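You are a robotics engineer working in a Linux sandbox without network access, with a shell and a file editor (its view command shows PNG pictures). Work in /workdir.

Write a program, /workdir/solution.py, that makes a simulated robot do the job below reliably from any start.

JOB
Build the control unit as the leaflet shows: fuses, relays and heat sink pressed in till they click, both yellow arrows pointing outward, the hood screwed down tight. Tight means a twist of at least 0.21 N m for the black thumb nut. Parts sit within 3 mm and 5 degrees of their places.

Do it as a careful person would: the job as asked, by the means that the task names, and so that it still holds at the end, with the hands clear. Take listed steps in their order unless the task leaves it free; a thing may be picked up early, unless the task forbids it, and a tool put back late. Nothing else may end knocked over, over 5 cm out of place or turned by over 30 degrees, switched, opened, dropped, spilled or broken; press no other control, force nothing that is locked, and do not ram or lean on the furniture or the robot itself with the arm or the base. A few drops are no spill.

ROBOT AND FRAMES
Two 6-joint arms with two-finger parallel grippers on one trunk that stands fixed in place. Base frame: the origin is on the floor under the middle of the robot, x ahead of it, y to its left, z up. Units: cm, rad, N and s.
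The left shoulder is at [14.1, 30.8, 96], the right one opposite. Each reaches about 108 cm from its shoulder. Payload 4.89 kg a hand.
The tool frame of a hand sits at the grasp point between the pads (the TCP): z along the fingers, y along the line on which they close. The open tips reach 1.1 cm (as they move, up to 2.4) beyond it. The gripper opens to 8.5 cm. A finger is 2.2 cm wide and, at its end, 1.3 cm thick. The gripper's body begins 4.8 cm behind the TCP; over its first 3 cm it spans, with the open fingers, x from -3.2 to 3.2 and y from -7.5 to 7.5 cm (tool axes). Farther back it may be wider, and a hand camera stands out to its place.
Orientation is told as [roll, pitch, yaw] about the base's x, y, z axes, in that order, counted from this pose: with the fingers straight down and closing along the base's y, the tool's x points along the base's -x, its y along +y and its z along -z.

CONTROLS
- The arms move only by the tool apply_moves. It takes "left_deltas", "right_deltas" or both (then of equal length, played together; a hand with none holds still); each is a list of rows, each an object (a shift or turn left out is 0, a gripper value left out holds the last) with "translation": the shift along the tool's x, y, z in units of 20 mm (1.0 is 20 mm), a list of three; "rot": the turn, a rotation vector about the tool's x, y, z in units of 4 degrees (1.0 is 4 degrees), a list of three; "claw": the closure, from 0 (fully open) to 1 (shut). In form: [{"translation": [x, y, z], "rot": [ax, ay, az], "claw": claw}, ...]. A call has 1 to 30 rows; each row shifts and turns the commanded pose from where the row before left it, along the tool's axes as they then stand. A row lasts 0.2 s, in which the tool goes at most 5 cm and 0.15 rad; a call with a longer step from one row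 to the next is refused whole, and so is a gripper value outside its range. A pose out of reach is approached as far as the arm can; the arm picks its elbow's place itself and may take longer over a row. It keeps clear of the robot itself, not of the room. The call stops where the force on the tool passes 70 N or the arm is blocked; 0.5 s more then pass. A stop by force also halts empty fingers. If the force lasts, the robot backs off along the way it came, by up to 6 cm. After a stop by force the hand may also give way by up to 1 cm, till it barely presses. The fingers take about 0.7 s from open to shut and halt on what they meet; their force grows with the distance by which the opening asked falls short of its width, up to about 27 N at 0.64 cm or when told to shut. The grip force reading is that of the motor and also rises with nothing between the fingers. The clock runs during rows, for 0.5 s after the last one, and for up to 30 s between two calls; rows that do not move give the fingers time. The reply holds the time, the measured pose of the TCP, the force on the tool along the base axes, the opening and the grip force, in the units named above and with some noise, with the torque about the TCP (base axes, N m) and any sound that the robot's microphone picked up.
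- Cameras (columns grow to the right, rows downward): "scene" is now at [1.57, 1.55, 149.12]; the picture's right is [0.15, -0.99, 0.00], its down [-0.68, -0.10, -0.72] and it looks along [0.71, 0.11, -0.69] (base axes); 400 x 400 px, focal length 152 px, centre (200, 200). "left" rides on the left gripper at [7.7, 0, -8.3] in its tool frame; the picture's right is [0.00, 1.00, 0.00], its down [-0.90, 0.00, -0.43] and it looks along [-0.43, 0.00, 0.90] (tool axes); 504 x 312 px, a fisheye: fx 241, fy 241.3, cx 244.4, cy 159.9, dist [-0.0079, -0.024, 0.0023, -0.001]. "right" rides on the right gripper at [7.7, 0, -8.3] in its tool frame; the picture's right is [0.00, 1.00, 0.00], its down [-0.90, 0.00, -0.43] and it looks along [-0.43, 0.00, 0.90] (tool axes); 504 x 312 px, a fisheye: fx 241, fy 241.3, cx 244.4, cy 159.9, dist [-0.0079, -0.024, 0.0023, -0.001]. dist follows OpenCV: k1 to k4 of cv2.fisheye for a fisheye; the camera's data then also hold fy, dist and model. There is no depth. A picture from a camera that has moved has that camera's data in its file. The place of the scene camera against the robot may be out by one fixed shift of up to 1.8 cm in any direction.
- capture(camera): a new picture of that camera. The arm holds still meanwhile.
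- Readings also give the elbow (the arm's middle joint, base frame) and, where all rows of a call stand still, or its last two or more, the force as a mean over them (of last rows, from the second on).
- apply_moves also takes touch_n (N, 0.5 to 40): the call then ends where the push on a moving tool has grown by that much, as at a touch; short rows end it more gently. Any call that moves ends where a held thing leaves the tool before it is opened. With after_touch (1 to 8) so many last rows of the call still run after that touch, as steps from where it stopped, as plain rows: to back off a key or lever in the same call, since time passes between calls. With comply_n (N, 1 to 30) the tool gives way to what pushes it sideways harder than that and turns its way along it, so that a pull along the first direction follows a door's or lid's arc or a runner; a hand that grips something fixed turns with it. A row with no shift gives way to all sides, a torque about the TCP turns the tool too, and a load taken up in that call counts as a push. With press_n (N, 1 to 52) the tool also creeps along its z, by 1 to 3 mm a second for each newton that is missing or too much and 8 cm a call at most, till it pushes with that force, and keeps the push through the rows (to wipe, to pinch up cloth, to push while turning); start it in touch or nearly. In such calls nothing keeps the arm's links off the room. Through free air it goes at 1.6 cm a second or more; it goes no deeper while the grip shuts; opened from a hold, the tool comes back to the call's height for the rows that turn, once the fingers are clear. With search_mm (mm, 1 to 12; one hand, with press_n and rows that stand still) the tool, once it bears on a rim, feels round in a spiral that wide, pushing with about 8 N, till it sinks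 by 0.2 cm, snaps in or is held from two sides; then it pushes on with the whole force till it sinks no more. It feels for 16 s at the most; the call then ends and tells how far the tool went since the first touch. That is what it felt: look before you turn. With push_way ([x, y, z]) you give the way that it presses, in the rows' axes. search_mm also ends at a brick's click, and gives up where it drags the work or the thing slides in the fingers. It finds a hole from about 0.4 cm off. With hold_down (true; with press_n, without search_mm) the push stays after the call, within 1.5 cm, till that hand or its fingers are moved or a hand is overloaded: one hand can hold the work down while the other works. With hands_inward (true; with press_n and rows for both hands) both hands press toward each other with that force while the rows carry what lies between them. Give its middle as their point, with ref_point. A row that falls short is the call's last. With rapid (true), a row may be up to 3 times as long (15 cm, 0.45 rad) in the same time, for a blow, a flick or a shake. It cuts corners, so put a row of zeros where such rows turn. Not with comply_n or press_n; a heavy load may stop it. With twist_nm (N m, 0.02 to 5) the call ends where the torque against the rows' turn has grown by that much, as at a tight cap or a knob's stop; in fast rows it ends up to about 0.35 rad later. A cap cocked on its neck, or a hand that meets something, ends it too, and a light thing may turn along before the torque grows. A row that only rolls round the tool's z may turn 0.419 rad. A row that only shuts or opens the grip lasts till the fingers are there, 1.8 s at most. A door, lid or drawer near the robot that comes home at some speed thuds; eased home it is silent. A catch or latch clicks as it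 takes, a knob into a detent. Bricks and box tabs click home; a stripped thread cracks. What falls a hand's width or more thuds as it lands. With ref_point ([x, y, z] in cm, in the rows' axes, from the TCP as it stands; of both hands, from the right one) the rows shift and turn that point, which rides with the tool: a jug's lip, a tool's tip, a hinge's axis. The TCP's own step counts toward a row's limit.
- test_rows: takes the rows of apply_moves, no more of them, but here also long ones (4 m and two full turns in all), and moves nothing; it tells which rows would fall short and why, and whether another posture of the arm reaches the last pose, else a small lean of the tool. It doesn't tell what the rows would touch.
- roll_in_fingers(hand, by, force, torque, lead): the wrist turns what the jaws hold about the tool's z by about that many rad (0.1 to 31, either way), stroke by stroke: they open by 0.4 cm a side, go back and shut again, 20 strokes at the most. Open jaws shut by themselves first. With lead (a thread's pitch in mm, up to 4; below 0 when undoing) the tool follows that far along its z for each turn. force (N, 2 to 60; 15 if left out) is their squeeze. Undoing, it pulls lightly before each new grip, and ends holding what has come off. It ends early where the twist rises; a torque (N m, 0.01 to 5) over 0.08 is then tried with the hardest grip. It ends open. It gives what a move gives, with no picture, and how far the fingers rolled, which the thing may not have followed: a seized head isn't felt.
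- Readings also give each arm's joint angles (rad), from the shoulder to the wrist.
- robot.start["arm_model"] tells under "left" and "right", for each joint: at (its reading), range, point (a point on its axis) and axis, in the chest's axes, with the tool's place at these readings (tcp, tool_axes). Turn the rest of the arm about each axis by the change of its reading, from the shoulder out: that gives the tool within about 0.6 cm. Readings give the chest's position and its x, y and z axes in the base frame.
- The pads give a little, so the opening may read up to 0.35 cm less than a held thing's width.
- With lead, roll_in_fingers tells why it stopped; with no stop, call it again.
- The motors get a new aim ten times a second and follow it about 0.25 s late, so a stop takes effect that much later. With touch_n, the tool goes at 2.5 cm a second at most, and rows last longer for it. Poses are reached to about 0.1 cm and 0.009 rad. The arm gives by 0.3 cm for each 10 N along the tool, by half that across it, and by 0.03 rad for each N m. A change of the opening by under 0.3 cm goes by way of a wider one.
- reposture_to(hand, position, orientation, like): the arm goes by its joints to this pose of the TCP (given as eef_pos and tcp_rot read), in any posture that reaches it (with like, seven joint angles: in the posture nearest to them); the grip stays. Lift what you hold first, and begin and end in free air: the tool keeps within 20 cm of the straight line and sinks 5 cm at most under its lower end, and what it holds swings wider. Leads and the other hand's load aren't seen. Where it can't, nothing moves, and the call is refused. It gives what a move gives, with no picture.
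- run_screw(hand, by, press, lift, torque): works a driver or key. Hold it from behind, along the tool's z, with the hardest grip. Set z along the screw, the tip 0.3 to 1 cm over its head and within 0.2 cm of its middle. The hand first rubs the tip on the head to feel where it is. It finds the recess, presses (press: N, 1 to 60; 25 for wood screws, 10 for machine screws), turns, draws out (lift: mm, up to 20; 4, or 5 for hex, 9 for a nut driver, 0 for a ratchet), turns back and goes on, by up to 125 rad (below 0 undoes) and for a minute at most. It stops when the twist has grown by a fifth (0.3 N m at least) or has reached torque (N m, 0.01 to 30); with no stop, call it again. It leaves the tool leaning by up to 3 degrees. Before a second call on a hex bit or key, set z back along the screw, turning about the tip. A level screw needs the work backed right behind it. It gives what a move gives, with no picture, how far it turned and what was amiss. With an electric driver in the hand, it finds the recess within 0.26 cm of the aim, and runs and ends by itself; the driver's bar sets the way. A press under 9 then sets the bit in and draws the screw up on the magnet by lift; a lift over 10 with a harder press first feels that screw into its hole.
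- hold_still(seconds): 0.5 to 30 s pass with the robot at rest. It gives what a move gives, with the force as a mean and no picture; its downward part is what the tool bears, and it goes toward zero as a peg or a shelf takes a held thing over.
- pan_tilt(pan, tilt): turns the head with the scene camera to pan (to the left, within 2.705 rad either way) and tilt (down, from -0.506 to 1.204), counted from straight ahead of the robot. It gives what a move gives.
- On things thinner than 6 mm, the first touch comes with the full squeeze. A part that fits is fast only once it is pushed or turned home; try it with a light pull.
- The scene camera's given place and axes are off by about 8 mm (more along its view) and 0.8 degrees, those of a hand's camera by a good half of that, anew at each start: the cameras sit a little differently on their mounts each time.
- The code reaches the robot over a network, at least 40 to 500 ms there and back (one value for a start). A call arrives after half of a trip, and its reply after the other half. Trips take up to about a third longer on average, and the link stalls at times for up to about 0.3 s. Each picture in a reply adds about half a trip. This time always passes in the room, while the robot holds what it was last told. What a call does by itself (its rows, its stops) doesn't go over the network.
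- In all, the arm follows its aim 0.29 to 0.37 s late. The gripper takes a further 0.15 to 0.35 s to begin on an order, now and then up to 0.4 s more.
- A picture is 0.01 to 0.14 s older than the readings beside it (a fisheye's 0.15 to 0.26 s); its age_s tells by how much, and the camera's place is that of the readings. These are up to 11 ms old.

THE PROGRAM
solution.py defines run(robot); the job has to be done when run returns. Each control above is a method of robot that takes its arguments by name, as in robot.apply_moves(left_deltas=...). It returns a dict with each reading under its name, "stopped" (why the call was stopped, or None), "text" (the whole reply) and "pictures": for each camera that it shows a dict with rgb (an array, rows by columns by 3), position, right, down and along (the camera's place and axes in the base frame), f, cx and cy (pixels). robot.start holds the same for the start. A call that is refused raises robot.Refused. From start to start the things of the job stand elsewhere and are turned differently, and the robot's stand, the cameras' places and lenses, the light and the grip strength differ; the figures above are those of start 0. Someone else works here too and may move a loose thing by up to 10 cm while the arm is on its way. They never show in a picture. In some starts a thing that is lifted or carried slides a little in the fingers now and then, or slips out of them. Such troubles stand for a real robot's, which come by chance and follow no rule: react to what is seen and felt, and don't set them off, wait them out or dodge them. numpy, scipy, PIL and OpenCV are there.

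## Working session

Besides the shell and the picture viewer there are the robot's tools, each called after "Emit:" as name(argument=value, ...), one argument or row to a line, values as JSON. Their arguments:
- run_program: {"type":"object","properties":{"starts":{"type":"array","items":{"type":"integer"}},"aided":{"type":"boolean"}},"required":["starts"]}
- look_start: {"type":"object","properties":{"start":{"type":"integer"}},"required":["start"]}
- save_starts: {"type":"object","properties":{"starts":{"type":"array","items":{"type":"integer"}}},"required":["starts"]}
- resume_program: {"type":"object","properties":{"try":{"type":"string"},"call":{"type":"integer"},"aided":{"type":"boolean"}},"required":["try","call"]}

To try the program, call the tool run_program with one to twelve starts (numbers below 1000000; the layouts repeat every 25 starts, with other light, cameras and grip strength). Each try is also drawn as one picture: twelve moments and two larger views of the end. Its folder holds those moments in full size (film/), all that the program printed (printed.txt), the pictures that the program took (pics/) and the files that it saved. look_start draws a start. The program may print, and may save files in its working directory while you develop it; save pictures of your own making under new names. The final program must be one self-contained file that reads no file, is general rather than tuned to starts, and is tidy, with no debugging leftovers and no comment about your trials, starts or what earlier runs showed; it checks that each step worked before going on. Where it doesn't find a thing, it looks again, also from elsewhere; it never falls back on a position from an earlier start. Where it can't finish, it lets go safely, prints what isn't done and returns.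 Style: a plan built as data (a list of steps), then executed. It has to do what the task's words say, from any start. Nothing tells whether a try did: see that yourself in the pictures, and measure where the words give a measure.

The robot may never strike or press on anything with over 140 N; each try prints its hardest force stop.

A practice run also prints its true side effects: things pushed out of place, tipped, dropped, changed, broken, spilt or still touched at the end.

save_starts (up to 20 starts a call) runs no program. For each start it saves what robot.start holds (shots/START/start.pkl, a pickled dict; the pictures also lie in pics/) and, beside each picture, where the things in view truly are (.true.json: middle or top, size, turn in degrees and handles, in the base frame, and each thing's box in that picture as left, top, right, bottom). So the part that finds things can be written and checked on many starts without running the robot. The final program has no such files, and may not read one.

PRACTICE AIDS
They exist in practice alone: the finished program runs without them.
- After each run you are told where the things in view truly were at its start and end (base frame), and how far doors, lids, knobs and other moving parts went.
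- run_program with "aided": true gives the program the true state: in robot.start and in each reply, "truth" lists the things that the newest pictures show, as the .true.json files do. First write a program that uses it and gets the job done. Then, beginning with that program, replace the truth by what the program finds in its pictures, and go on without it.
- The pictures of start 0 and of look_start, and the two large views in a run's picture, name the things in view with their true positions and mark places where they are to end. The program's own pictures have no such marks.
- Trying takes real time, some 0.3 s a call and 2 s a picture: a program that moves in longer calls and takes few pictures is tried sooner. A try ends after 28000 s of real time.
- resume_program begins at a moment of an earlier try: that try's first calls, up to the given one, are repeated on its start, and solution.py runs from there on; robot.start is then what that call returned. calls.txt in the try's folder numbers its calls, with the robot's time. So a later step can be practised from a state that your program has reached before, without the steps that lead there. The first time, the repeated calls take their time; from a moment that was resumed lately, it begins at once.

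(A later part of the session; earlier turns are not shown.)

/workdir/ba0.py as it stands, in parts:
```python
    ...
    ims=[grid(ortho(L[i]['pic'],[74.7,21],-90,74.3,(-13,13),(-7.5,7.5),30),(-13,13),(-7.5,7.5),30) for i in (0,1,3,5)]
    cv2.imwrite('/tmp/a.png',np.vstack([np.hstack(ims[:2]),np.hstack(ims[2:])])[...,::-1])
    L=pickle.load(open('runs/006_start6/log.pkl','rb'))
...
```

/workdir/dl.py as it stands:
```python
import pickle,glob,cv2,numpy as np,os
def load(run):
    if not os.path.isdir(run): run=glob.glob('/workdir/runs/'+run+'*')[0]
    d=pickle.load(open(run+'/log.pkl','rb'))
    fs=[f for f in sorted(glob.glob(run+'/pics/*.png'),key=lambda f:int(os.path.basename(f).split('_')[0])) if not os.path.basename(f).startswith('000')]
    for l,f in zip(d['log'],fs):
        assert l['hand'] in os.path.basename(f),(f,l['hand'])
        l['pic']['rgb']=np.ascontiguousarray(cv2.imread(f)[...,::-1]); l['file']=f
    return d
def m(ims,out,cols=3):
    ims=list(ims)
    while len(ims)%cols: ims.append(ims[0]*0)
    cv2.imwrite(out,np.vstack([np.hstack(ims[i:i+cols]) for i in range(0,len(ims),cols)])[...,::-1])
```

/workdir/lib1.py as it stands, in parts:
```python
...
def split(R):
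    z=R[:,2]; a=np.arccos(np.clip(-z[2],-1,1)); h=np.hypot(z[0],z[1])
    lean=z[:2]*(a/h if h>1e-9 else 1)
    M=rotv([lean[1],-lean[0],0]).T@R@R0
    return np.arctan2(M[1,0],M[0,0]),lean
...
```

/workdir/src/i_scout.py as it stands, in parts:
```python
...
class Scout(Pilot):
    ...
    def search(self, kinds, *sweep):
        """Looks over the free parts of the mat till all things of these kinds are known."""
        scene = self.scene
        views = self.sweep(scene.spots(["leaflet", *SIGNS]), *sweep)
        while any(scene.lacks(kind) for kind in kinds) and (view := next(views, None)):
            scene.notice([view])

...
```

Emit:
run_program(
  starts=[140,141],
)

```text
start 140: the program ran to its end; ended at 1204 s after 404 calls; force stops 0; side effects: none; picture: runs/021_start140/film.png
truly, at the start (base frame, cm): control board middle [68.7, 44.6, 75.4], turned -93.0 degrees; white spacer middle [93.4, 52.2, 74.6], turned 141.0 degrees; white spacer middle [84.5, 52.6, 74.6], turned -176.0 degrees; cooling fan middle [72.9, -13.2, 76.5], turned -134.0 degrees; mains inlet middle [73.8, -26.7, 75.6], turned 134.0 degrees; clear hood middle [98.7, -7.6, 78.7], turned -116.0 degrees; cartridge fuse middle [88.9, 41.0, 75.3], turned -90.0 degrees; cartridge fuse middle [93.7, 41.0, 75.3], turned -90.0 degrees; plug-in relay middle [76.6, 56.4, 75.2], turned 137.0 degrees; plug-in relay middle [90.3, 62.3, 75.2], turned 91.0 degrees; heat sink middle [80.7, 46.4, 75.2], turned -179.0 degrees; black thumb nut middle [71.8, -0.9, 74.9], turned -152.0 degrees; black thumb nut middle [76.8, -2.7, 74.9], turned -99.0 degrees; steel chassis middle [74.7, 21.0, 77.9], turned -90.0 degrees
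truly, at the end (base frame, cm): control board middle [74.8, 21.0, 77.3], turned -90.0 degrees; cooling fan middle [74.7, 30.9, 77.2], turned -90.0 degrees; mains inlet middle [74.7, 11.4, 76.3], turned -90.0 degrees; clear hood middle [74.8, 21.1, 79.4], turned -90.0 degrees; cartridge fuse middle [74.3, 17.3, 77.0], turned 90.0 degrees; cartridge fuse middle [71.8, 17.3, 77.0], turned 90.0 degrees; plug-in relay middle [76.8, 25.9, 77.3], turned 90.0 degrees; plug-in relay middle [72.8, 25.9, 77.3], turned -90.0 degrees; heat sink middle [77.7, 17.6, 77.3], turned 90.0 degrees; black thumb nut middle [70.3, 29.8, 81.4], turned -152.0 degrees; black thumb nut middle [79.1, 12.2, 81.4], turned -117.0 degrees; blue power relay middle [69.0, -66.6, 76.7], turned 180.0 degrees
The control unit is built.

start 141: the program ran to its end; ended at 13856 s after 1859 calls; force stops 0; side effects: unit sink is still touched; picture: runs/021_start141/film.png
truly, at the start (base frame, cm): control board middle [45.7, -18.3, 75.4], turned 108.0 degrees; white spacer middle [74.9, -53.0, 74.6], turned -170.0 degrees; white spacer middle [61.5, -17.0, 74.6], turned -69.0 degrees; white spacer middle [82.8, -55.9, 74.6], turned 161.0 degrees; cooling fan middle [85.5, -67.2, 76.5], turned -12.0 degrees; mains inlet middle [91.5, -65.4, 75.6], turned 48.0 degrees; clear hood middle [104.6, -42.9, 78.7], turned 128.0 degrees; cartridge fuse middle [69.7, -11.9, 75.3], turned -46.0 degrees; cartridge fuse middle [73.1, -8.6, 75.3], turned -46.0 degrees; plug-in relay middle [62.5, -22.7, 75.2], turned -9.0 degrees; plug-in relay middle [58.8, 1.4, 75.2], turned 14.0 degrees; heat sink middle [79.7, -29.8, 75.2], turned -59.0 degrees; black thumb nut middle [89.1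, -33.3, 74.9], turned -130.0 degrees; black thumb nut middle [102.9, -66.9, 74.9], turned 138.0 degrees; fuse rest middle [71.3, -10.3, 74.6], turned -46.0 degrees; steel chassis middle [73.3, -38.4, 77.9], turned -45.0 degrees
truly, at the end (base frame, cm): control board middle [67.6, -29.6, 79.2], turned -98.0 degrees; cooling fan middle [85.5, -67.2, 76.5], turned -12.0 degrees; mains inlet middle [93.5, -58.8, 75.6], turned -14.0 degrees; clear hood middle [104.6, -42.9, 78.7], turned 128.0 degrees; cartridge fuse middle [64.7, -32.8, 81.1], turned -98.0 degrees; plug-in relay middle [62.5, -22.7, 75.2], turned -9.0 degrees; plug-in relay middle [58.8, 1.4, 75.2], turned 14.0 degrees; heat sink middle [39.5, -56.0, 106.1], turned -90.0 degrees; black thumb nut middle [102.9, -66.9, 74.9], turned 138.0 degrees
No click was heard from a sink.
Stopped: the fingers did not close on the sink.
Not fitted: sink, relay, relay, inlet, fan, hood, nut, nut.
```

View /workdir/runs/021_start141/film.png

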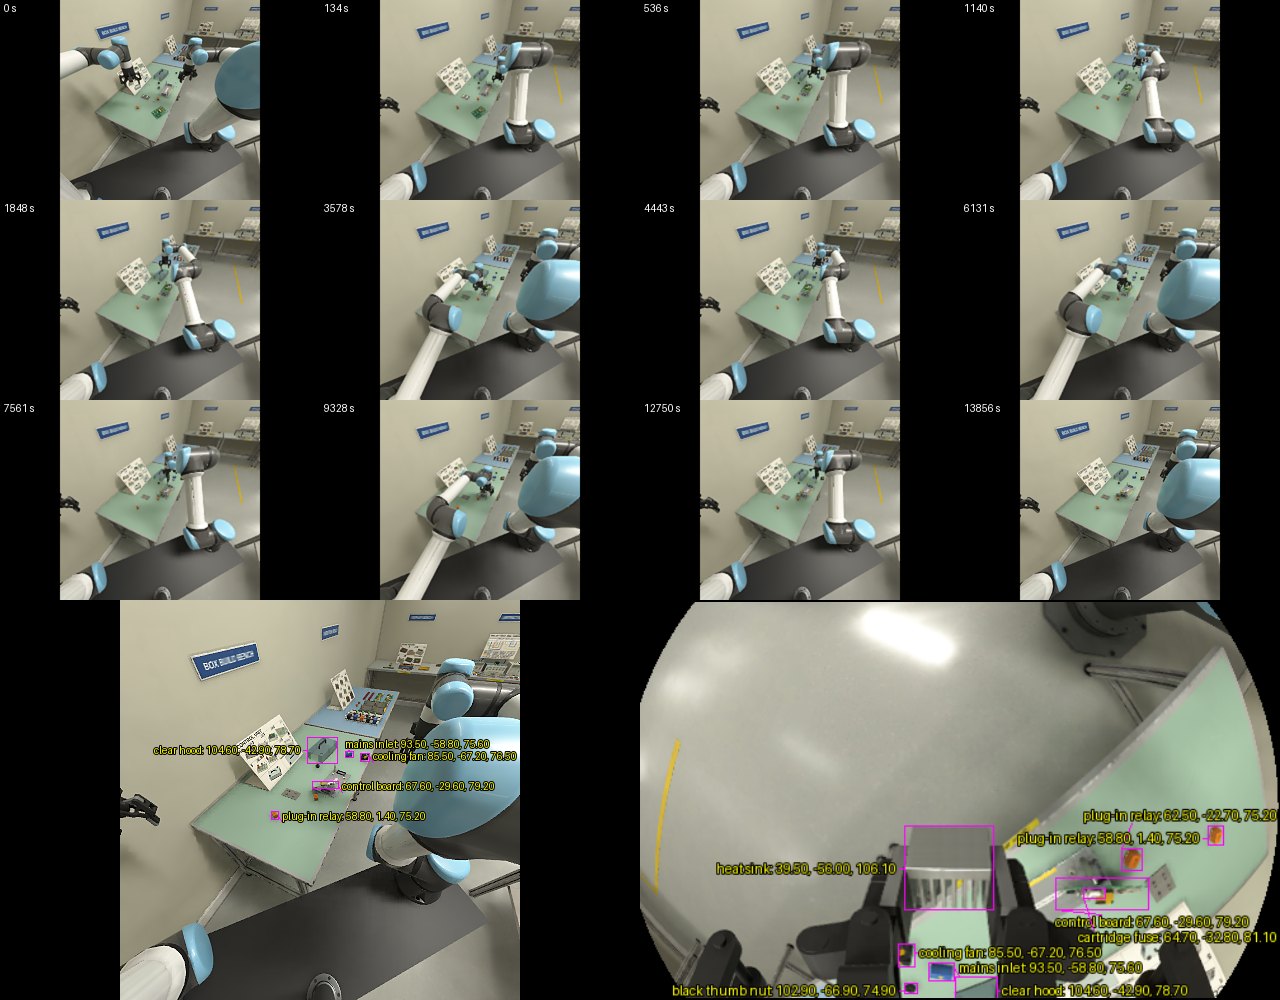

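```bash
cd /workdir; ls runs/021_start141; ls runs/021_start141/pics | wc -l; sed -n 1,5p runs/021_start141/calls.txt | cut -c1-250; grep -n -i "left the tool\|snap\|pop\|thud" runs/021_start141/calls.txt | cut -c1-250 | head -40
```

```text
calls.txt
film
film.png
pics
printed.txt
solution.py
1654
1 1.3 s apply_moves
2 2.7 s apply_moves
3 5.1 s apply_moves
4 8.9 s apply_moves
5 12.7 s apply_moves
```

```bash
cd /workdir; ls runs/021_start141/pics | grep png | sed -n '1,140p' | tr '\n' ' '; echo; awk '$1>=170 && $1<=260 {printf "%s:%s:%s ", $1,$2,substr($4,1,3)}' runs/021_start141/calls.txt
```

```text
000_left.png 000_right.png 000_scene.png 008_right.png 010_right.png 013_right.png 015_right.png 018_right.png 020_right.png 023_right.png 025_right.png 028_right.png 030_right.png 033_right.png 038_left.png 040_left.png 043_left.png 045_left.png 048_left.png 050_left.png 053_left.png 057_right.png 060_right.png 062_right.png 065_right.png 067_right.png 070_right.png 073_right.png 079_right.png 082_right.png 089_right.png 091_right.png 095_right.png 1001_right.png 1006_right.png 1013_right.png 1016_right.png 1018_right.png 101_right.png 1020_right.png 1022_right.png 1024_right.png 1026_right.png 1028_right.png 1030_right.png 1032_right.png 1034_right.png 1036_right.png 1038_right.png 103_right.png 1040_right.png 1042_right.png 1044_right.png 1046_right.png 1048_right.png 1050_right.png 1052_right.png 1054_right.png 1056_right.png 1058_right.png 105_right.png 1061_right.png 1063_right.png 1066_right.png 1068_right.png 1070_right.png 1072_right.png 1074_right.png 1076_right.png 1078_right.png 1080_right.png 1082_right.png 1084_right.png 1086_right.png 1088_right.png 1090_right.png 1092_right.png 1094_right.png 1096_right.png 1098_right.png 1100_right.png 1102_right.png 1104_right.png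 1106_right.png 1109_right.png 1111_right.png 1113_right.png 1115_right.png 1117_right.png 1119_right.png 1121_right.png 1123_right.png 1125_right.png 1127_right.png 1129_right.png 112_right.png 1131_right.png 1134_right.png 1136_right.png 1138_right.png 1140_right.png 1142_right.png 1144_right.png 1146_right.png 1148_right.png 1150_right.png 1152_right.png 1154_right.png 1156_right.png 1159_right.png 115_right.png 1161_right.png 1163_right.png 1165_right.png 1167_right.png 1169_right.png 1171_right.png 1173_right.png 1175_right.png 1177_right.png 1179_right.png 1181_right.png 1183_right.png 1185_right.png 1187_right.png 1189_right.png 118_right.png 1191_right.png 1193_right.png 1195_right.png 1197_right.png 1199_right.png 1201_right.png 1203_right.png 1205_right.png 1207_right.png 1210_right.png 1212_right.png 1214_right.png 1216_right.png 
170:360.6:app 171:364.4:app 172:364.5:cap 173:366.2:app 174:368.1:app 175:370.1:app 176:371.9:app 177:372.0:cap 178:379.3:app 179:379.4:cap 180:381.3:app 181:381.4:cap 182:383.7:app 183:386.9:app 184:390.1:app 185:392.4:app 186:393.8:app 187:397.2:app 188:399.5:app 189:399.6:cap 190:403.6:app 191:407.1:app 192:407.2:cap 193:408.9:app 194:411.1:app 195:412.9:app 196:414.6:app 197:414.8:cap 198:418.7:app 199:418.8:cap 200:420.7:app 201:420.8:cap 202:423.0:app 203:426.2:app 204:429.4:app 205:432.6:app 206:435.9:app 207:438.5:app 208:439.9:app 209:441.7:app 210:443.1:app 211:445.1:app 212:448.3:app 213:451.5:app 214:453.2:app 215:454.8:app 216:457.6:app 217:460.8:app 218:464.0:app 219:466.0:app 220:467.8:app 221:470.4:app 222:473.5:app 223:476.7:app 224:478.5:app 225:480.8:app 226:482.9:app 227:483.0:cap 228:487.7:app 229:487.8:cap 230:493.3:app 231:493.4:cap 232:494.8:app 233:496.2:app 234:499.8:app 235:503.4:app 236:503.4:cap 237:535.5:app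 238:535.6:cap 239:567.8:app 240:567.9:cap 241:571.9:app 242:572.0:cap 243:578.3:app 244:578.4:cap 245:612.2:app 246:612.3:cap 247:644.3:app 248:644.5:cap 249:676.3:app 250:676.4:cap 251:680.3:app 252:680.4:cap 253:686.8:app 254:686.9:cap 255:720.7:app 256:720.8:cap 257:726.3:app 258:726.4:cap 259:733.7:app 260:734.7:app 
```

```bash
cd /workdir; cat > pv.py <<'E'
"""python pv.py RUN n... : zoomed raw pictures by call number (no log.pkl needed)"""
import sys,glob,os,cv2,numpy as np
from dl import m
run=glob.glob('/workdir/runs/'+sys.argv[1]+'*')[0]
o=dict(a.split('=') for a in sys.argv[2:] if '=' in a); ns=[int(a) for a in sys.argv[2:] if '=' not in a]
F={int(os.path.basename(f).split('_')[0]):f for f in glob.glob(run+'/pics/*.png')}
h=int(o.get('h',110)); S=int(o.get('s',400)); cy=int(o.get('cy',175)); cx=int(o.get('cx',246)); ims=[]
for n in ns:
    k=min(F,key=lambda k:abs(k-n)); f=S/(2*h)
    im=cv2.warpAffine(cv2.imread(F[k])[...,::-1].copy(),np.array([[f,0,S/2-f*cx],[0,f,S/2-f*cy]]),(S,S),flags=cv2.INTER_CUBIC)
    cv2.putText(im,'%d'%k,(4,16),0,0.55,(255,0,0),2); ims.append(im)
m(ims,o.get('out','/tmp/a.png'),int(o.get('cols',4)))
E
python pv.py 021_start141 189 192 197 199 201 227 229 231 h=100
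```

```text
(no output)
```

View /tmp/a.png

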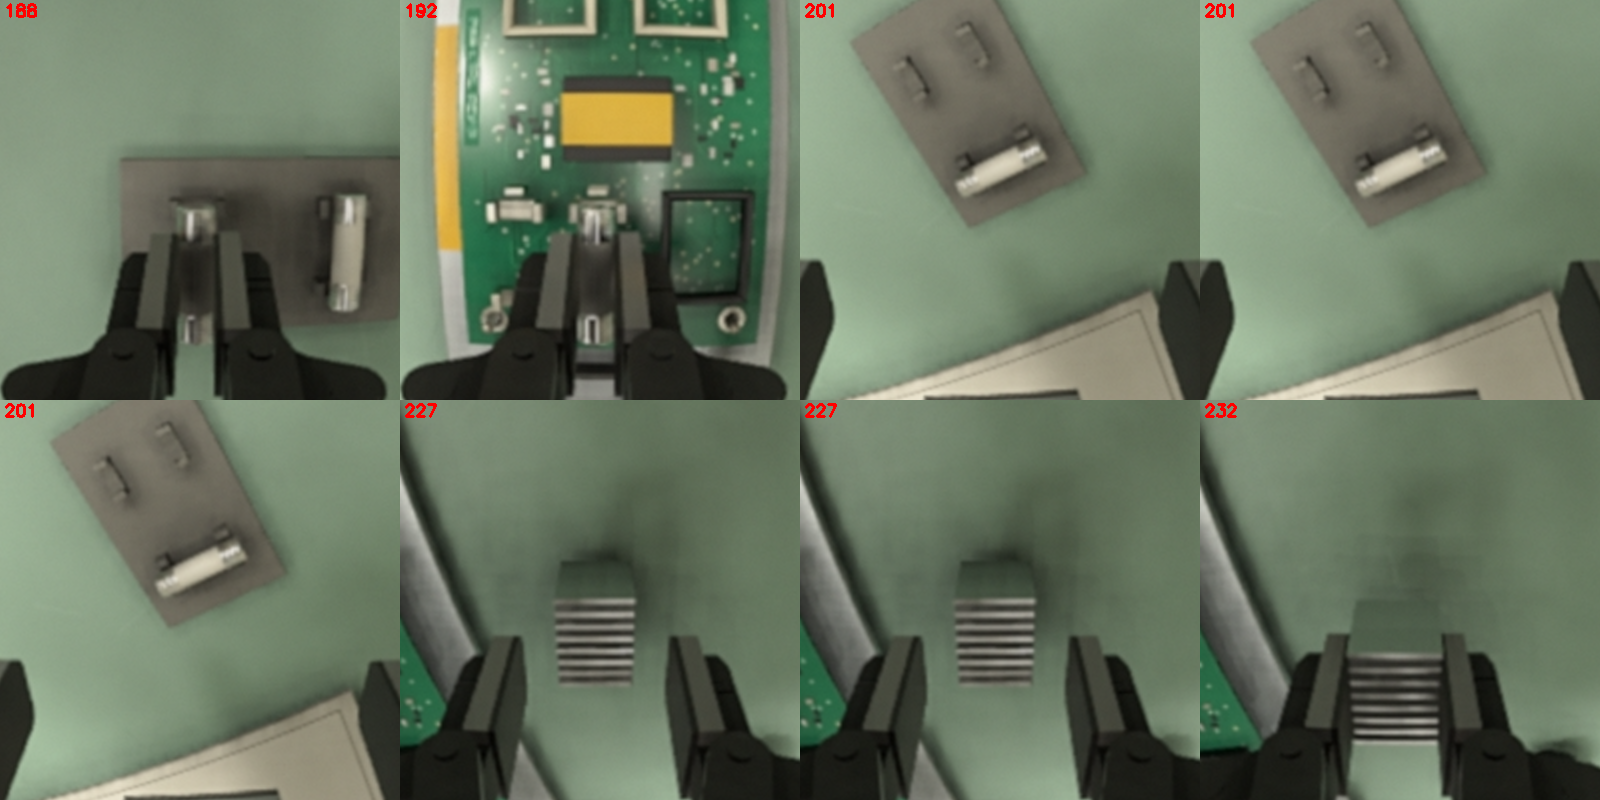

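```bash
cd /workdir; ls runs/021_start141/pics | grep png | cut -d_ -f1 | sort -n | awk '$1>=225 && $1<330' | tr '\n' ' '; python pv.py 021_start141 $(ls runs/021_start141/pics | grep png | cut -d_ -f1 | sort -n | awk '$1>232' | head -12) h=100
```

```text
227 232 234 236 265 267 269 275 278 281 283 285 288 290 293 295 297 300 302 305 308 310 312 315 317 320 322 324 327 
```

View /tmp/a.png

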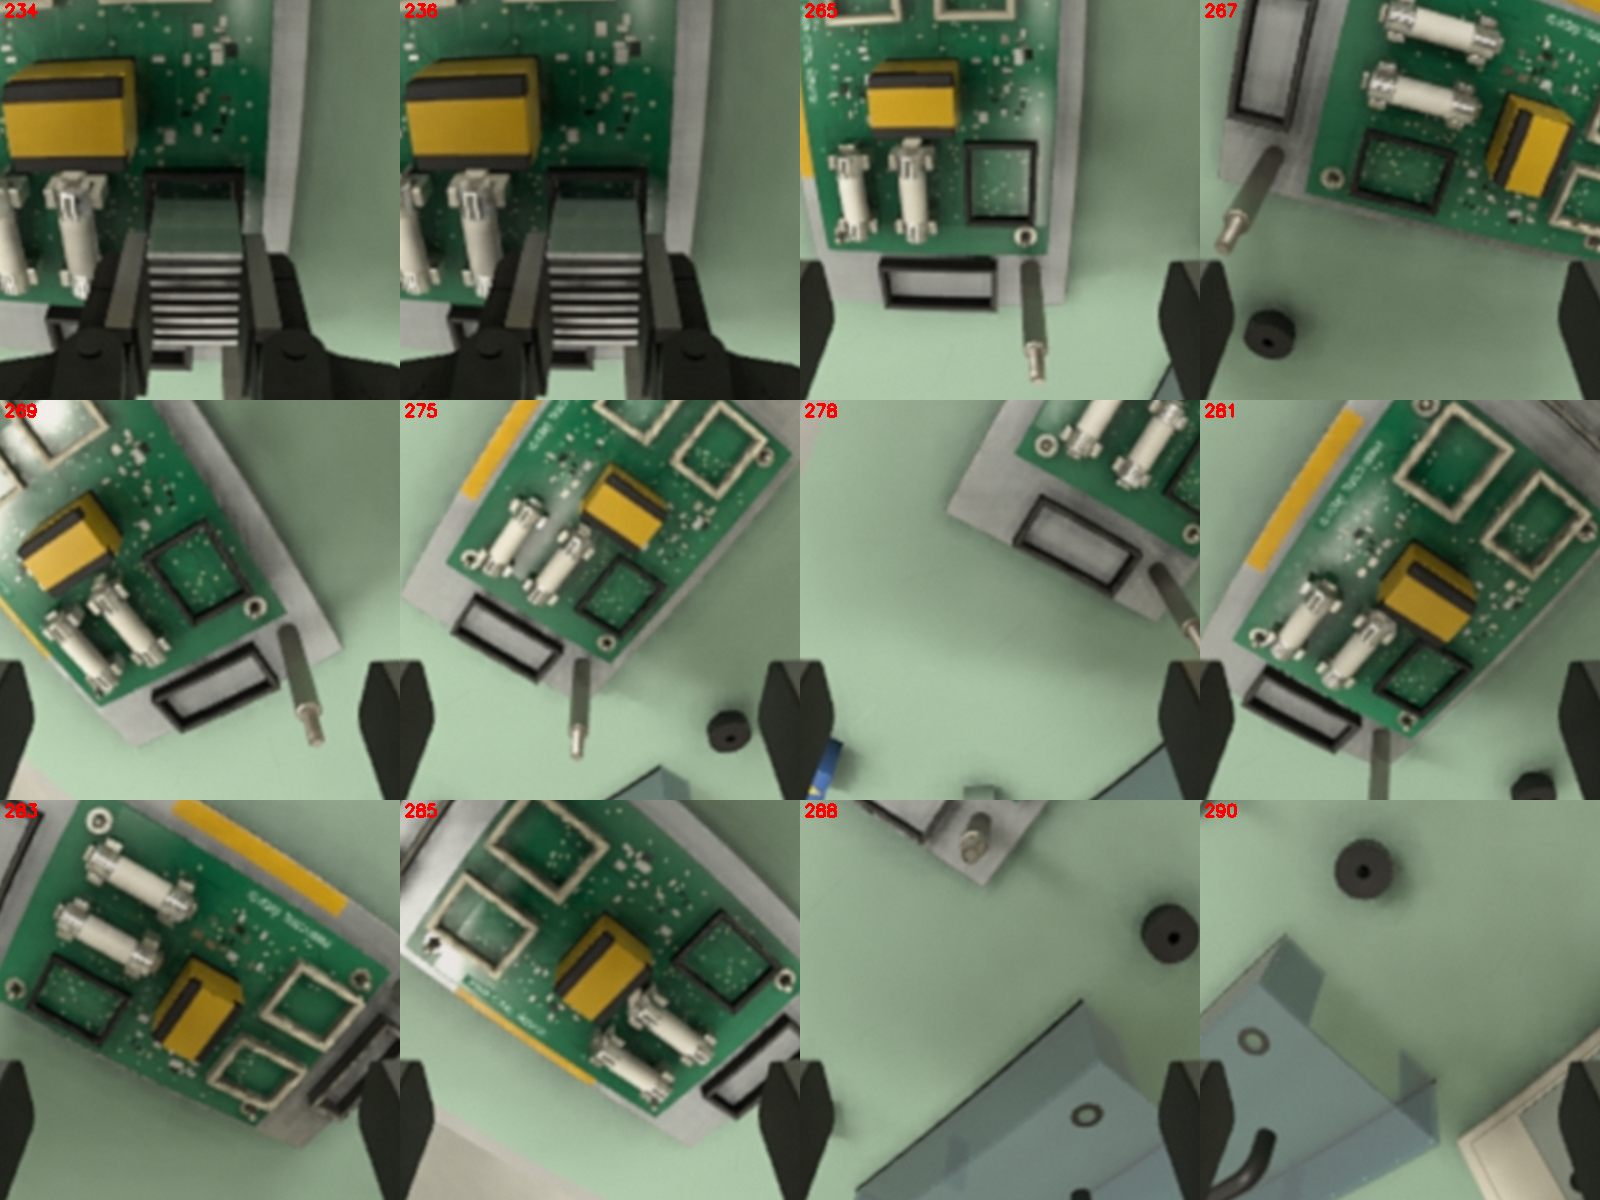

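```bash
cd /workdir; python - <<'E'
import cv2,numpy as np
from dl import m
ims=[]
for n in (265,278,288,290,293,295):
    im=cv2.imread('runs/021_start141/pics/%d_right.png'%n)[...,::-1].copy(); cv2.putText(im,str(n),(4,16),0,0.55,(255,0,0),2); ims.append(im)
m(ims,'/tmp/a.png',3)
E
grep -h -A12 "step 7 sink" runs/019_start1{07,23,30,36}/dev.txt | cut -c1-200 | grep "lowered\|pressed\|SOUND" ; for r in runs/019*; do grep -h "seat sink\] \(lowered\|pressed\)" $r/dev.txt | cut -c1-100; echo; done
```

```text
[242 550s seat sink] lowered 0.557 [0.3 0.7 0.8] tq: [0.0, -0.03, 0.02] | w: 2.19 | ff: 24.7
[243 554s seat sink] pressed 9 0.527 [-1.9  0.9 10.5] mf: [-1.1, 0.56, 8.27] | tq: [-0.03, 0.07, -0.01] | w: 2.19 | ff: 24.5
[218 443s seat sink] lowered 0.095 [-0.3 -1.4  0.6] tq: [-0.03, -0.05, 0.01] | w: 2.19 | ff: 20.7 | 


[206 451s seat sink] lowered 0.060 [-0.6  0.6  0.6] tq: [-0.04, -0.05, -0.02] | w: 2.22 | ff: 44.2 |


[236 481s seat sink] lowered 0.052 [-0.7 -0.3  0.3] tq: [0.08, 0.07, 0.06] | w: 2.19 | ff: 29.5 | he

[300 642s seat sink] lowered 0.079 [ 1.   0.  -0.2] tq: [0.01, 0.01, -0.03] | w: 2.21 | ff: 39.2 | h

[227 513s seat sink] lowered 0.506 [0.4 0.8 0.2] tq: [0.01, 0.02, 0.02] | w: 2.21 | ff: 39.3
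[228 517s seat sink] pressed 9 0.056 [0.4 0.7 9.3] mf: [0.99, 0.03, 7.1] | tq: [-0.03, 0.04, -0.03] 

[249 496s seat sink] lowered 0.504 [-0.7  0.8  1.1] tq: [0.03, 0.05, 0.02] | w: 2.17 | ff: 34.7
[250 500s seat sink] pressed 9 0.054 [-6.3  0.8  9.3] mf: [-4.52, 1.42, 7.12] | tq: [0.14, 0.22, 0.0

[242 550s seat sink] lowered 0.557 [0.3 0.7 0.8] tq: [0.0, -0.03, 0.02] | w: 2.19 | ff: 24.7
[243 554s seat sink] pressed 9 0.527 [-1.9  0.9 10.5] mf: [-1.1, 0.56, 8.27] | tq: [-0.03, 0.07, -0.
[244 557s seat sink] pressed 14 0.508 [-1.5 -0.4 14.2] mf: [-0.88, 0.21, 13.23] | tq: [-0.07, 0.04, 
[245 560s seat sink] pressed 19 0.508 [-1.9  0.  19.3] mf: [-1.79, -0.14, 18.44] | tq: [-0.11, 0.02,
[246 563s seat sink] pressed 24 0.488 [-0.6 -0.1 24.1] mf: [-1.93, -0.08, 23.28] | tq: [-0.06, 0.0, 
[256 575s seat sink] lowered 0.397 [2.1 1.4 0.4] tq: [-0.04, -0.09, -0.02] | w: 2.19 | ff: 24.9
[257 578s seat sink] pressed 9 0.357 [2.6 0.1 8. ] mf: [1.53, 0.16, 7.89] | tq: [-0.16, -0.05, -0.02
[258 582s seat sink] pressed 14 -0.003 [-0.1  0.7 10.5] mf: [0.44, 1.43, 11.96] | tq: [0.14, 0.02, 0
[259 585s seat sink] pressed 19 -0.163 [ 2.   1.4 16.9] mf: [-0.23, 0.87, 16.85] | tq: [0.18, 0.0, 0
```

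View /tmp/a.png

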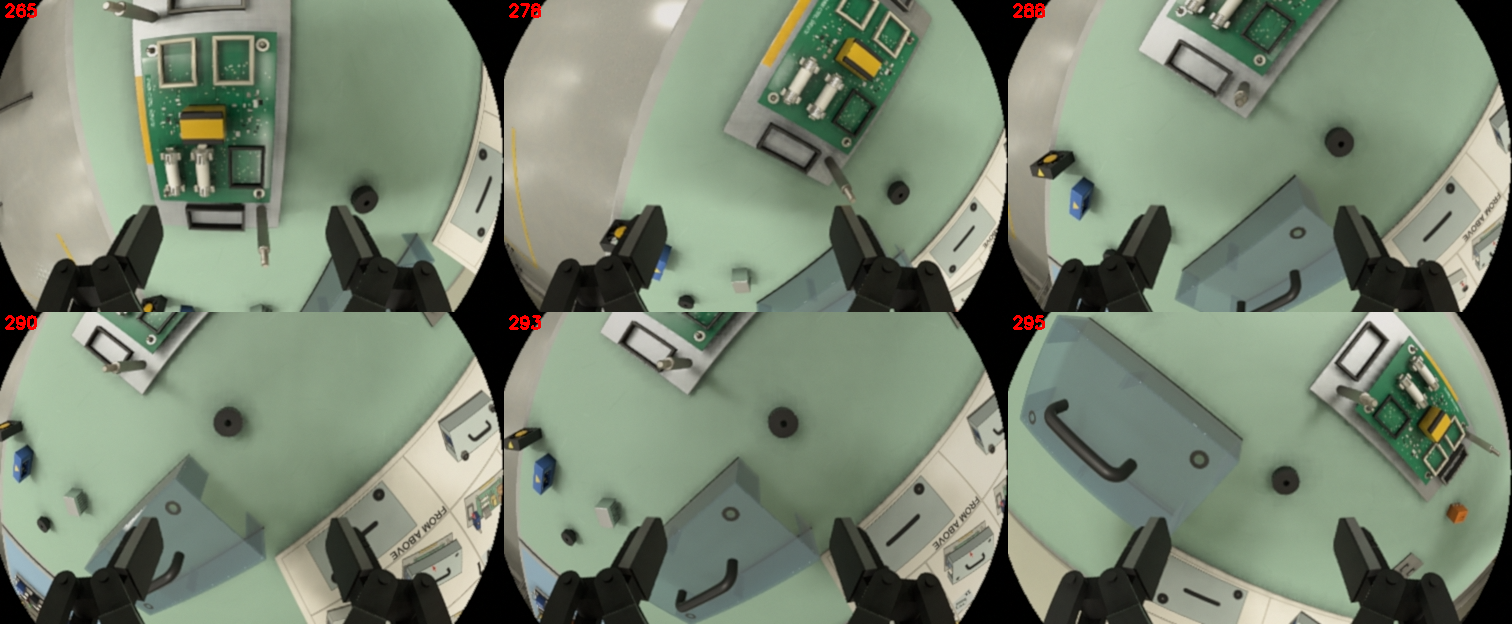

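```bash
cd /workdir; cat > ins.py <<'E'
import sys,glob,re
for kind in sys.argv[2:]:
  print('==',kind)
  for r in sorted(glob.glob('/workdir/runs/'+sys.argv[1]+'*')):
    try: L=open(r+'/dev.txt').read().split('\n')
    except: continue
    out=[]
    for l in L:
        if ('close '+kind) in l and 'close look' in l: out.append('| q'+l.split('close look ')[1][:4]+' '+(re.search(r'truth-est (\[.*?\])',l) or [0,''])[1])
        if ('seat '+kind) not in l: continue
        if '] hold' in l: hold=(re.search(r'truth-est (\[.*?\] yaw \S+)',l) or [0,''])[1]
        if '] host' in l: host=(re.search(r'truth-est (\[.*?\] yaw \S+)',l) or [0,''])[1]
        if '] lowered' in l: out.append('hold%s host%s t%s'%(hold,host,l.split('lowered ')[1][:5]))
        if '] pressed' in l: out.append('p'+':'.join(l.split('pressed ')[1].split()[:2]))
        if '] thumb' in l: out.append('TH'+':'.join(l.split('thumb ')[1].split()[:3]))
        if 'SOUND' in l: out.append(re.search(r": '(.*?)'",l)[1])
    print(r[-3:],re.sub(r' +',' ',' '.join(out)))
E
python ins.py 019 sink relay fuse
```

```text
== sink
101 | q0.61 [ 0.07 -0.03 -0.03] snap hold[0.02 0.1 0.11] yaw -0.5 host[ 0.05 -0.04 0.04] yaw 0.2 t0.095
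107 
114 | q0.62 [ 0.01 -0.02 -0.16] snap hold[-0.03 0.06 0.13] yaw 0.7 host[ 0.03 0.02 -0.09] yaw -0.2 t0.060
123 
125 | q0.64 [-0.08 0.08 -0.04] snap hold[ 0.04 -0.01 0.07] yaw 0.1 host[-0.05 0.01 0.03] yaw 0.0 t0.052
126 | q0.57 [ 0.04 0.02 -0.05] snap hold[-0.02 0.04 0.09] yaw 0.1 host[ 0.03 -0.03 0.02] yaw 0.1 t0.079
127 | q0.62 [-0.03 0.02 -0.13] hold[0.02 0.06 0.08] yaw 0.2 host[ 0.05 0.11 -0.06] yaw 0.1 t0.506 snap p9:0.056
128 | q0.59 [-0.03 0.03 0.01] hold[0.11 0.03 0.02] yaw -0.0 host[-0.03 0.06 0.08] yaw -0.3 t0.504 snap p9:0.054
130 | q0.56 [ 0.22 -0.01 -0.03] hold[-0.17 0.08 0.04] yaw -0.2 host[-0.03 0.07 0.04] yaw -0.3 t0.557 p9:0.527 p14:0.508 p19:0.508 p24:0.488 hold[-0.11 0.03 0.02] yaw 0.2 host[-0.02 0.09 0.04] yaw 0.2 t0.397 p9:0.357 p14:-0.003 snap p19:-0.163
133 
135 
136 
== relay
101 | q0.68 [ 0.04 0.02 -0.03] snap hold[-0.07 0.04 0.05] yaw -0.1 host[ 0.07 -0.06 0.04] yaw 0.0 t0.082 | q0.68 [ 0.13 0.04 -0.03] | q0.70 [ 0.14 -0.05 -0.03] hold[-0. 0.09 0.29] yaw 0.0 host[ 0.04 -0.02 0.04] yaw 0.1 t0.848 snap p9:0.318
107 
114 | q0.71 [ 0.07 0.01 -0.16] snap hold[-0. -0. 0.18] yaw -0.3 host[-0.01 -0. -0.09] yaw -0.1 t0.097 | q0.68 [ 0.05 0.01 -0.16] snap hold[-0.11 0.07 0.15] yaw 0.7 host[ 0.02 -0.01 -0.09] yaw -0.0 t0.101
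123 
125 | q0.65 [-0.06 0. -0.04] snap hold[-0.03 0.09 0.05] yaw 0.3 host[-0.02 0.01 0.03] yaw 0.0 t0.083 | q0.70 [-0.04 0. -0.04] snap hold[-0.08 0.06 0.03] yaw 0.2 host[-0.04 0.06 0.03] yaw 0.1 t0.100
126 | q0.65 [ 0.06 0.04 -0.05] snap hold[-0.06 -0. 0.06] yaw 0.4 host[ 0.06 -0.04 0.02] yaw 0.5 t0.077 | q0.65 [ 0.06 0.08 -0.05] | q0.66 [ 0.04 -0.03 -0.05] snap hold[-0.03 -0.03 0.06] yaw 0.1 host[ 0.05 -0.02 0.02] yaw -0.0 t0.103
127 | q0.03 [ 5.54 -5.37 -0.13] | q0.72 [-0.04 0.08 -0.13] | q0.64 [-0.02 0.09 -0.13] hold[0.05 0.07 0.17] yaw 0.4 host[ 0.03 0.09 -0.06] yaw -0.3 t0.646 p9:0.616 p14:0.596 p19:0.576 p24:0.466 snap hold[ 0.03 -0.01 0.13] yaw -0.2 host[-0.06 0.12 -0.06] yaw -0.4 t0.044 | q0.65 [-0.08 0.01 -0.13] hold[0.01 0.02 0.13] yaw -0.2 host[-0.09 0.01 -0.06] yaw -0.6 t0.543 snap p9:0.064
128 | q0.68 [0.03 0.03 0.01] snap hold[-0.12 0.02 -0.02] yaw 0.6 host[0.06 0.06 0.08] yaw -0.2 t0.071 | q0.64 [-0.03 0.08 0.01] | q0.66 [-0.03 0.07 0.01] snap hold[-0.12 -0.04 -0.01] yaw -0.2 host[0.03 0.07 0.08] yaw -0.3 t0.069
130 | q0.67 [ 0.05 -0.02 -0.03] hold[ 0.07 0.1 -0.01] yaw 0.3 host[0.01 0.01 0.04] yaw 0.0 t0.661 p9:0.621 snap p14:0.051 | q0.66 [ 0.13 -0. -0.03] snap hold[0.05 0.12 0.02] yaw 0.4 host[0.04 0.13 0.04] yaw 0.5 t0.107
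133 
135 
136 
== fuse
101 | q0.40 [ 0.08 -0.01 0.01] hold[-0. 0.08 -0. ] yaw 0.7 host[0.07 0.01 0.04] yaw 0.5 t0.351 p9:0.212 snap p14:-0.119 | q0.41 [0.06 0.02 0.01] hold[-0.04 0.03 -0.08] yaw 0.1 host[ 0.04 -0.02 0.04] yaw 0.2 t0.387 p9:0.187 snap p14:-0.193
107 
114 | q0.43 [ 0.05 -0.04 -0.12] hold[-0.09 0.07 0.05] yaw 0.3 host[ 0.03 -0.01 -0.09] yaw 0.0 t0.347 p9:0.207 snap p14:-0.073 | q0.43 [ 0.08 0.04 -0.12] hold[-0.05 0.03 0.07] yaw -0.4 host[ 0.02 0. -0.09] yaw -0.1 t0.378 p9:0.228 snap p14:-0.082
123 | q0.22 [-1.11 0.02 0.82] | q0.16 [-1.15 -0.08 0.82] | q0.19 [-1.11 -0.19 0.82] | q0.18 [-1.16 -0.03 0.82] | q0.19 [-1.19 0.01 0.82] | q0.17 [-0.53 0.61 0.82]
125 | q0.47 [-0.09 -0.01 0. ] hold[ 0.03 -0.05 0. ] yaw 0.1 host[-0.11 -0.01 0.03] yaw 0.2 t0.400 p9:0.160 p14:-0.030 snap p19:-0.130 | q0.45 [-0.03 0.02 0. ] hold[ 0.06 -0.07 -0. ] yaw -0.2 host[-0.08 0.01 0.03] yaw -0.1 t0.338 p9:0.198 snap p14:-0.101
126 | q0.48 [ 0.1 0. -0.01] hold[-0.11 0.01 0.05] yaw -0.0 host[0.05 0.05 0.02] yaw 0.0 t0.389 snap p9:-0.021 | q0.38 [-0.01 -0.01 -0.01] hold[-0.09 0.08 -0.02] yaw 0.2 host[0.06 0.01 0.02] yaw 0.1 t0.356 p9:0.246 snap p14:-0.062
127 | q0.43 [-0.03 0.06 -0.09] hold[0.05 0.06 0.12] yaw -0.0 host[ 0.01 0.08 -0.06] yaw -0.8 t0.364 p9:0.223 snap p14:-0.086 | q0.43 [ 0.06 0.05 -0.09] hold[-0.01 0.03 0.1 ] yaw 0.1 host[ 0. 0.05 -0.06] yaw -0.7 t0.350 p9:0.100 snap p14:-0.100
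128 | q0.45 [-0. 0.12 0.05] hold[ 0.04 -0.03 -0.01] yaw -0.1 host[-0.01 0.05 0.08] yaw 0.1 t0.469 p9:0.280 snap p14:-0.060 | q0.45 [-0.01 0.12 0.05] hold[ 0.05 0.06 -0.03] yaw 0.0 host[-0.06 0.04 0.08] yaw -0.3 t0.404 p9:0.234 snap p14:-0.056
130 | q0.43 [ 0.12 -0. 0.01] hold[ 0.09 0.07 -0.01] yaw 0.0 host[0.01 0.11 0.04] yaw 0.3 t0.338 p9:0.220 snap p14:-0.111 | q0.41 [ 0.11 -0.04 0.01] hold[0. 0.05 0.03] yaw -0.0 host[-0.02 0.02 0.04] yaw -0.1 t0.390 p9:0.061 p14:-0.010 snap p19:-0.130
133 
135 
136 | q0.45 [-0.08 0.01 -0.1 ] hold[-0.04 -0.08 0.04] yaw -0.1 host[ 0. -0.01 -0.07] yaw -0.1 t0.412 p9:0.372 p14:0.150 p19:-0.099 p24:-0.198 | q0.25 [-0.08 0.11 1.26] | q0.20 [-0.47 0.45 1.16] | q0.21 [-0.48 0.46 1.16] | q0.20 [-0.45 0.42 1.16] | q0.22 [-0.49 0.44 1.16]
```

```bash
cd /workdir; cat slides.py | head -30; for r in runs/01[5-9]* runs/020*; do if grep -q "SLID\|slipped\|left the" $r/printed.txt 2>/dev/null; then echo -n "$r: "; grep -o "|[a-z]*\|SLID[-0-9.]*\|TROUBLE([^)]*slipped[^)]*)\|fell \[[^]]*\] tilt [0-9None]*\|thud" $r/printed.txt | tr '\n' ' ' | cut -c1-400; echo; fi; done
```

```text
"""true in-hand changes"""
import sys
from tl import *
for run in sorted(sum([glob.glob('/workdir/runs/'+r+'*') for r in sys.argv[1:]],[])):
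    d=pickle.load(open(run+'/log.pkl','rb')); first=None; out=[]
    for l in d['log']:
        k=l.get('kept',{})
        if 'hold' not in k or l['tag'].startswith('slip'): 
            if l['tag'].startswith(('close','hover')): first=None
            continue
        tool=camera_frame(l['pic'])@inv(CAMERA_MOUNT); est=tool@k['hold']
        c=[t for t in l['truth'] or [] if KIND.get(t['name'])==k['kind']]
        if not c: continue
        t=min(c,key=lambda t:np.linalg.norm(t['centre']-est[:3,3]))
        mid={'fuse':0,'board':1.36,'hood':4.6}.get(k['kind'],SHAPES[k['kind']].extent[2]/2)
        loc=put(inv(tool),t['centre'])
        if first is None: first=put(k['hold'],(0,0,mid)); last=first; lastyaw=0
        dy=np.degrees(wrap(np.radians(t['yaw'])-heading(est),np.pi)) if PERIOD.get(k['kind'])!=0 else 0
        if np.abs(loc-last).max()>0.2 and np.abs(loc-last).max()<3: out.append('%d %s %s tilt %s yaw %.0f'%(l['n'],l['tag'],(loc-last).round(2),t.get('tilt'),dy))
        last=loc
    print(run.split('/')[-1],'; '.join(out))
runs/017_start114: |spa |spa |spa |spa |boa |fus |fus |sin |rel |rel |inl |fan |hoo |nut TROUBLE(the nut has slipped out) fell [34.8 -2.2  0.8] tilt 0 |nut 

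runs/017_start116: |spa |spa |spa |spa |boa SLID0.65 |fus |fus |sin SLID0.60 |rel |rel |inl |fan |hoo SLID0.30 |nut |nut 

runs/017_start118: |spa |spa |spa |spa |boa |fus |fus |sin |rel |rel SLID0.35 |inl |fan SLID0.70 |hoo |nut |nut 

runs/019_start101: |spa |spa |spa |spa |boa |fus |fus |sin |rel |rel |inl |fan |hoo TROUBLE(the hood has slipped out) fell [26.3 23.8  4.7] tilt 0 TROUBLE(the hood has slipped out) fell [20.4 20.5  4.7] tilt 0 SLID0.35 |nut |nut 

runs/019_start107: |spa |spa |spa TROUBLE(the spacer has slipped out) fell [4.8 3.1 1.3] tilt 0 |spa 

runs/019_start114: |spa |spa |spa |spa |boa |fus |fus |sin |rel |rel |inl |fan |hoo SLID0.50 |nut |nut 

runs/019_start126: |spa TROUBLE(the spacer has slipped out) fell [ 1.9 -7.6  0.5] tilt 90 |spa |spa |spa |boa |fus |fus |sin |rel |rel |inl |fan |hoo |nut SLID-0.40 |nut 

runs/019_start128: |spa |spa |spa |spa |boa SLID0.45 |fus |fus |sin |rel |rel |inl |fan |hoo |nut |nut 

runs/019_start133: |spa |spa |spa TROUBLE(the spacer has slipped out) fell [0.3 2.  1.3] tilt 90 |spa 

runs/019_start135: |spa |spa TROUBLE(the spacer has slipped out) fell [2.7 0.5 1.2] tilt 0 |spa |spa 

runs/020_start102: |spa fell [-7.9  3.6  1.2] tilt 90 |spa fell [29.1 -1.8  0.5] tilt 90 |spa fell [-2.3 12.   0.5] tilt 90 |spa fell [-33.4   4.8   0.5] tilt 90 TROUBLE(spacer has slipped out) fell [-31.    4.2   0.5] tilt 90 |boa 
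```

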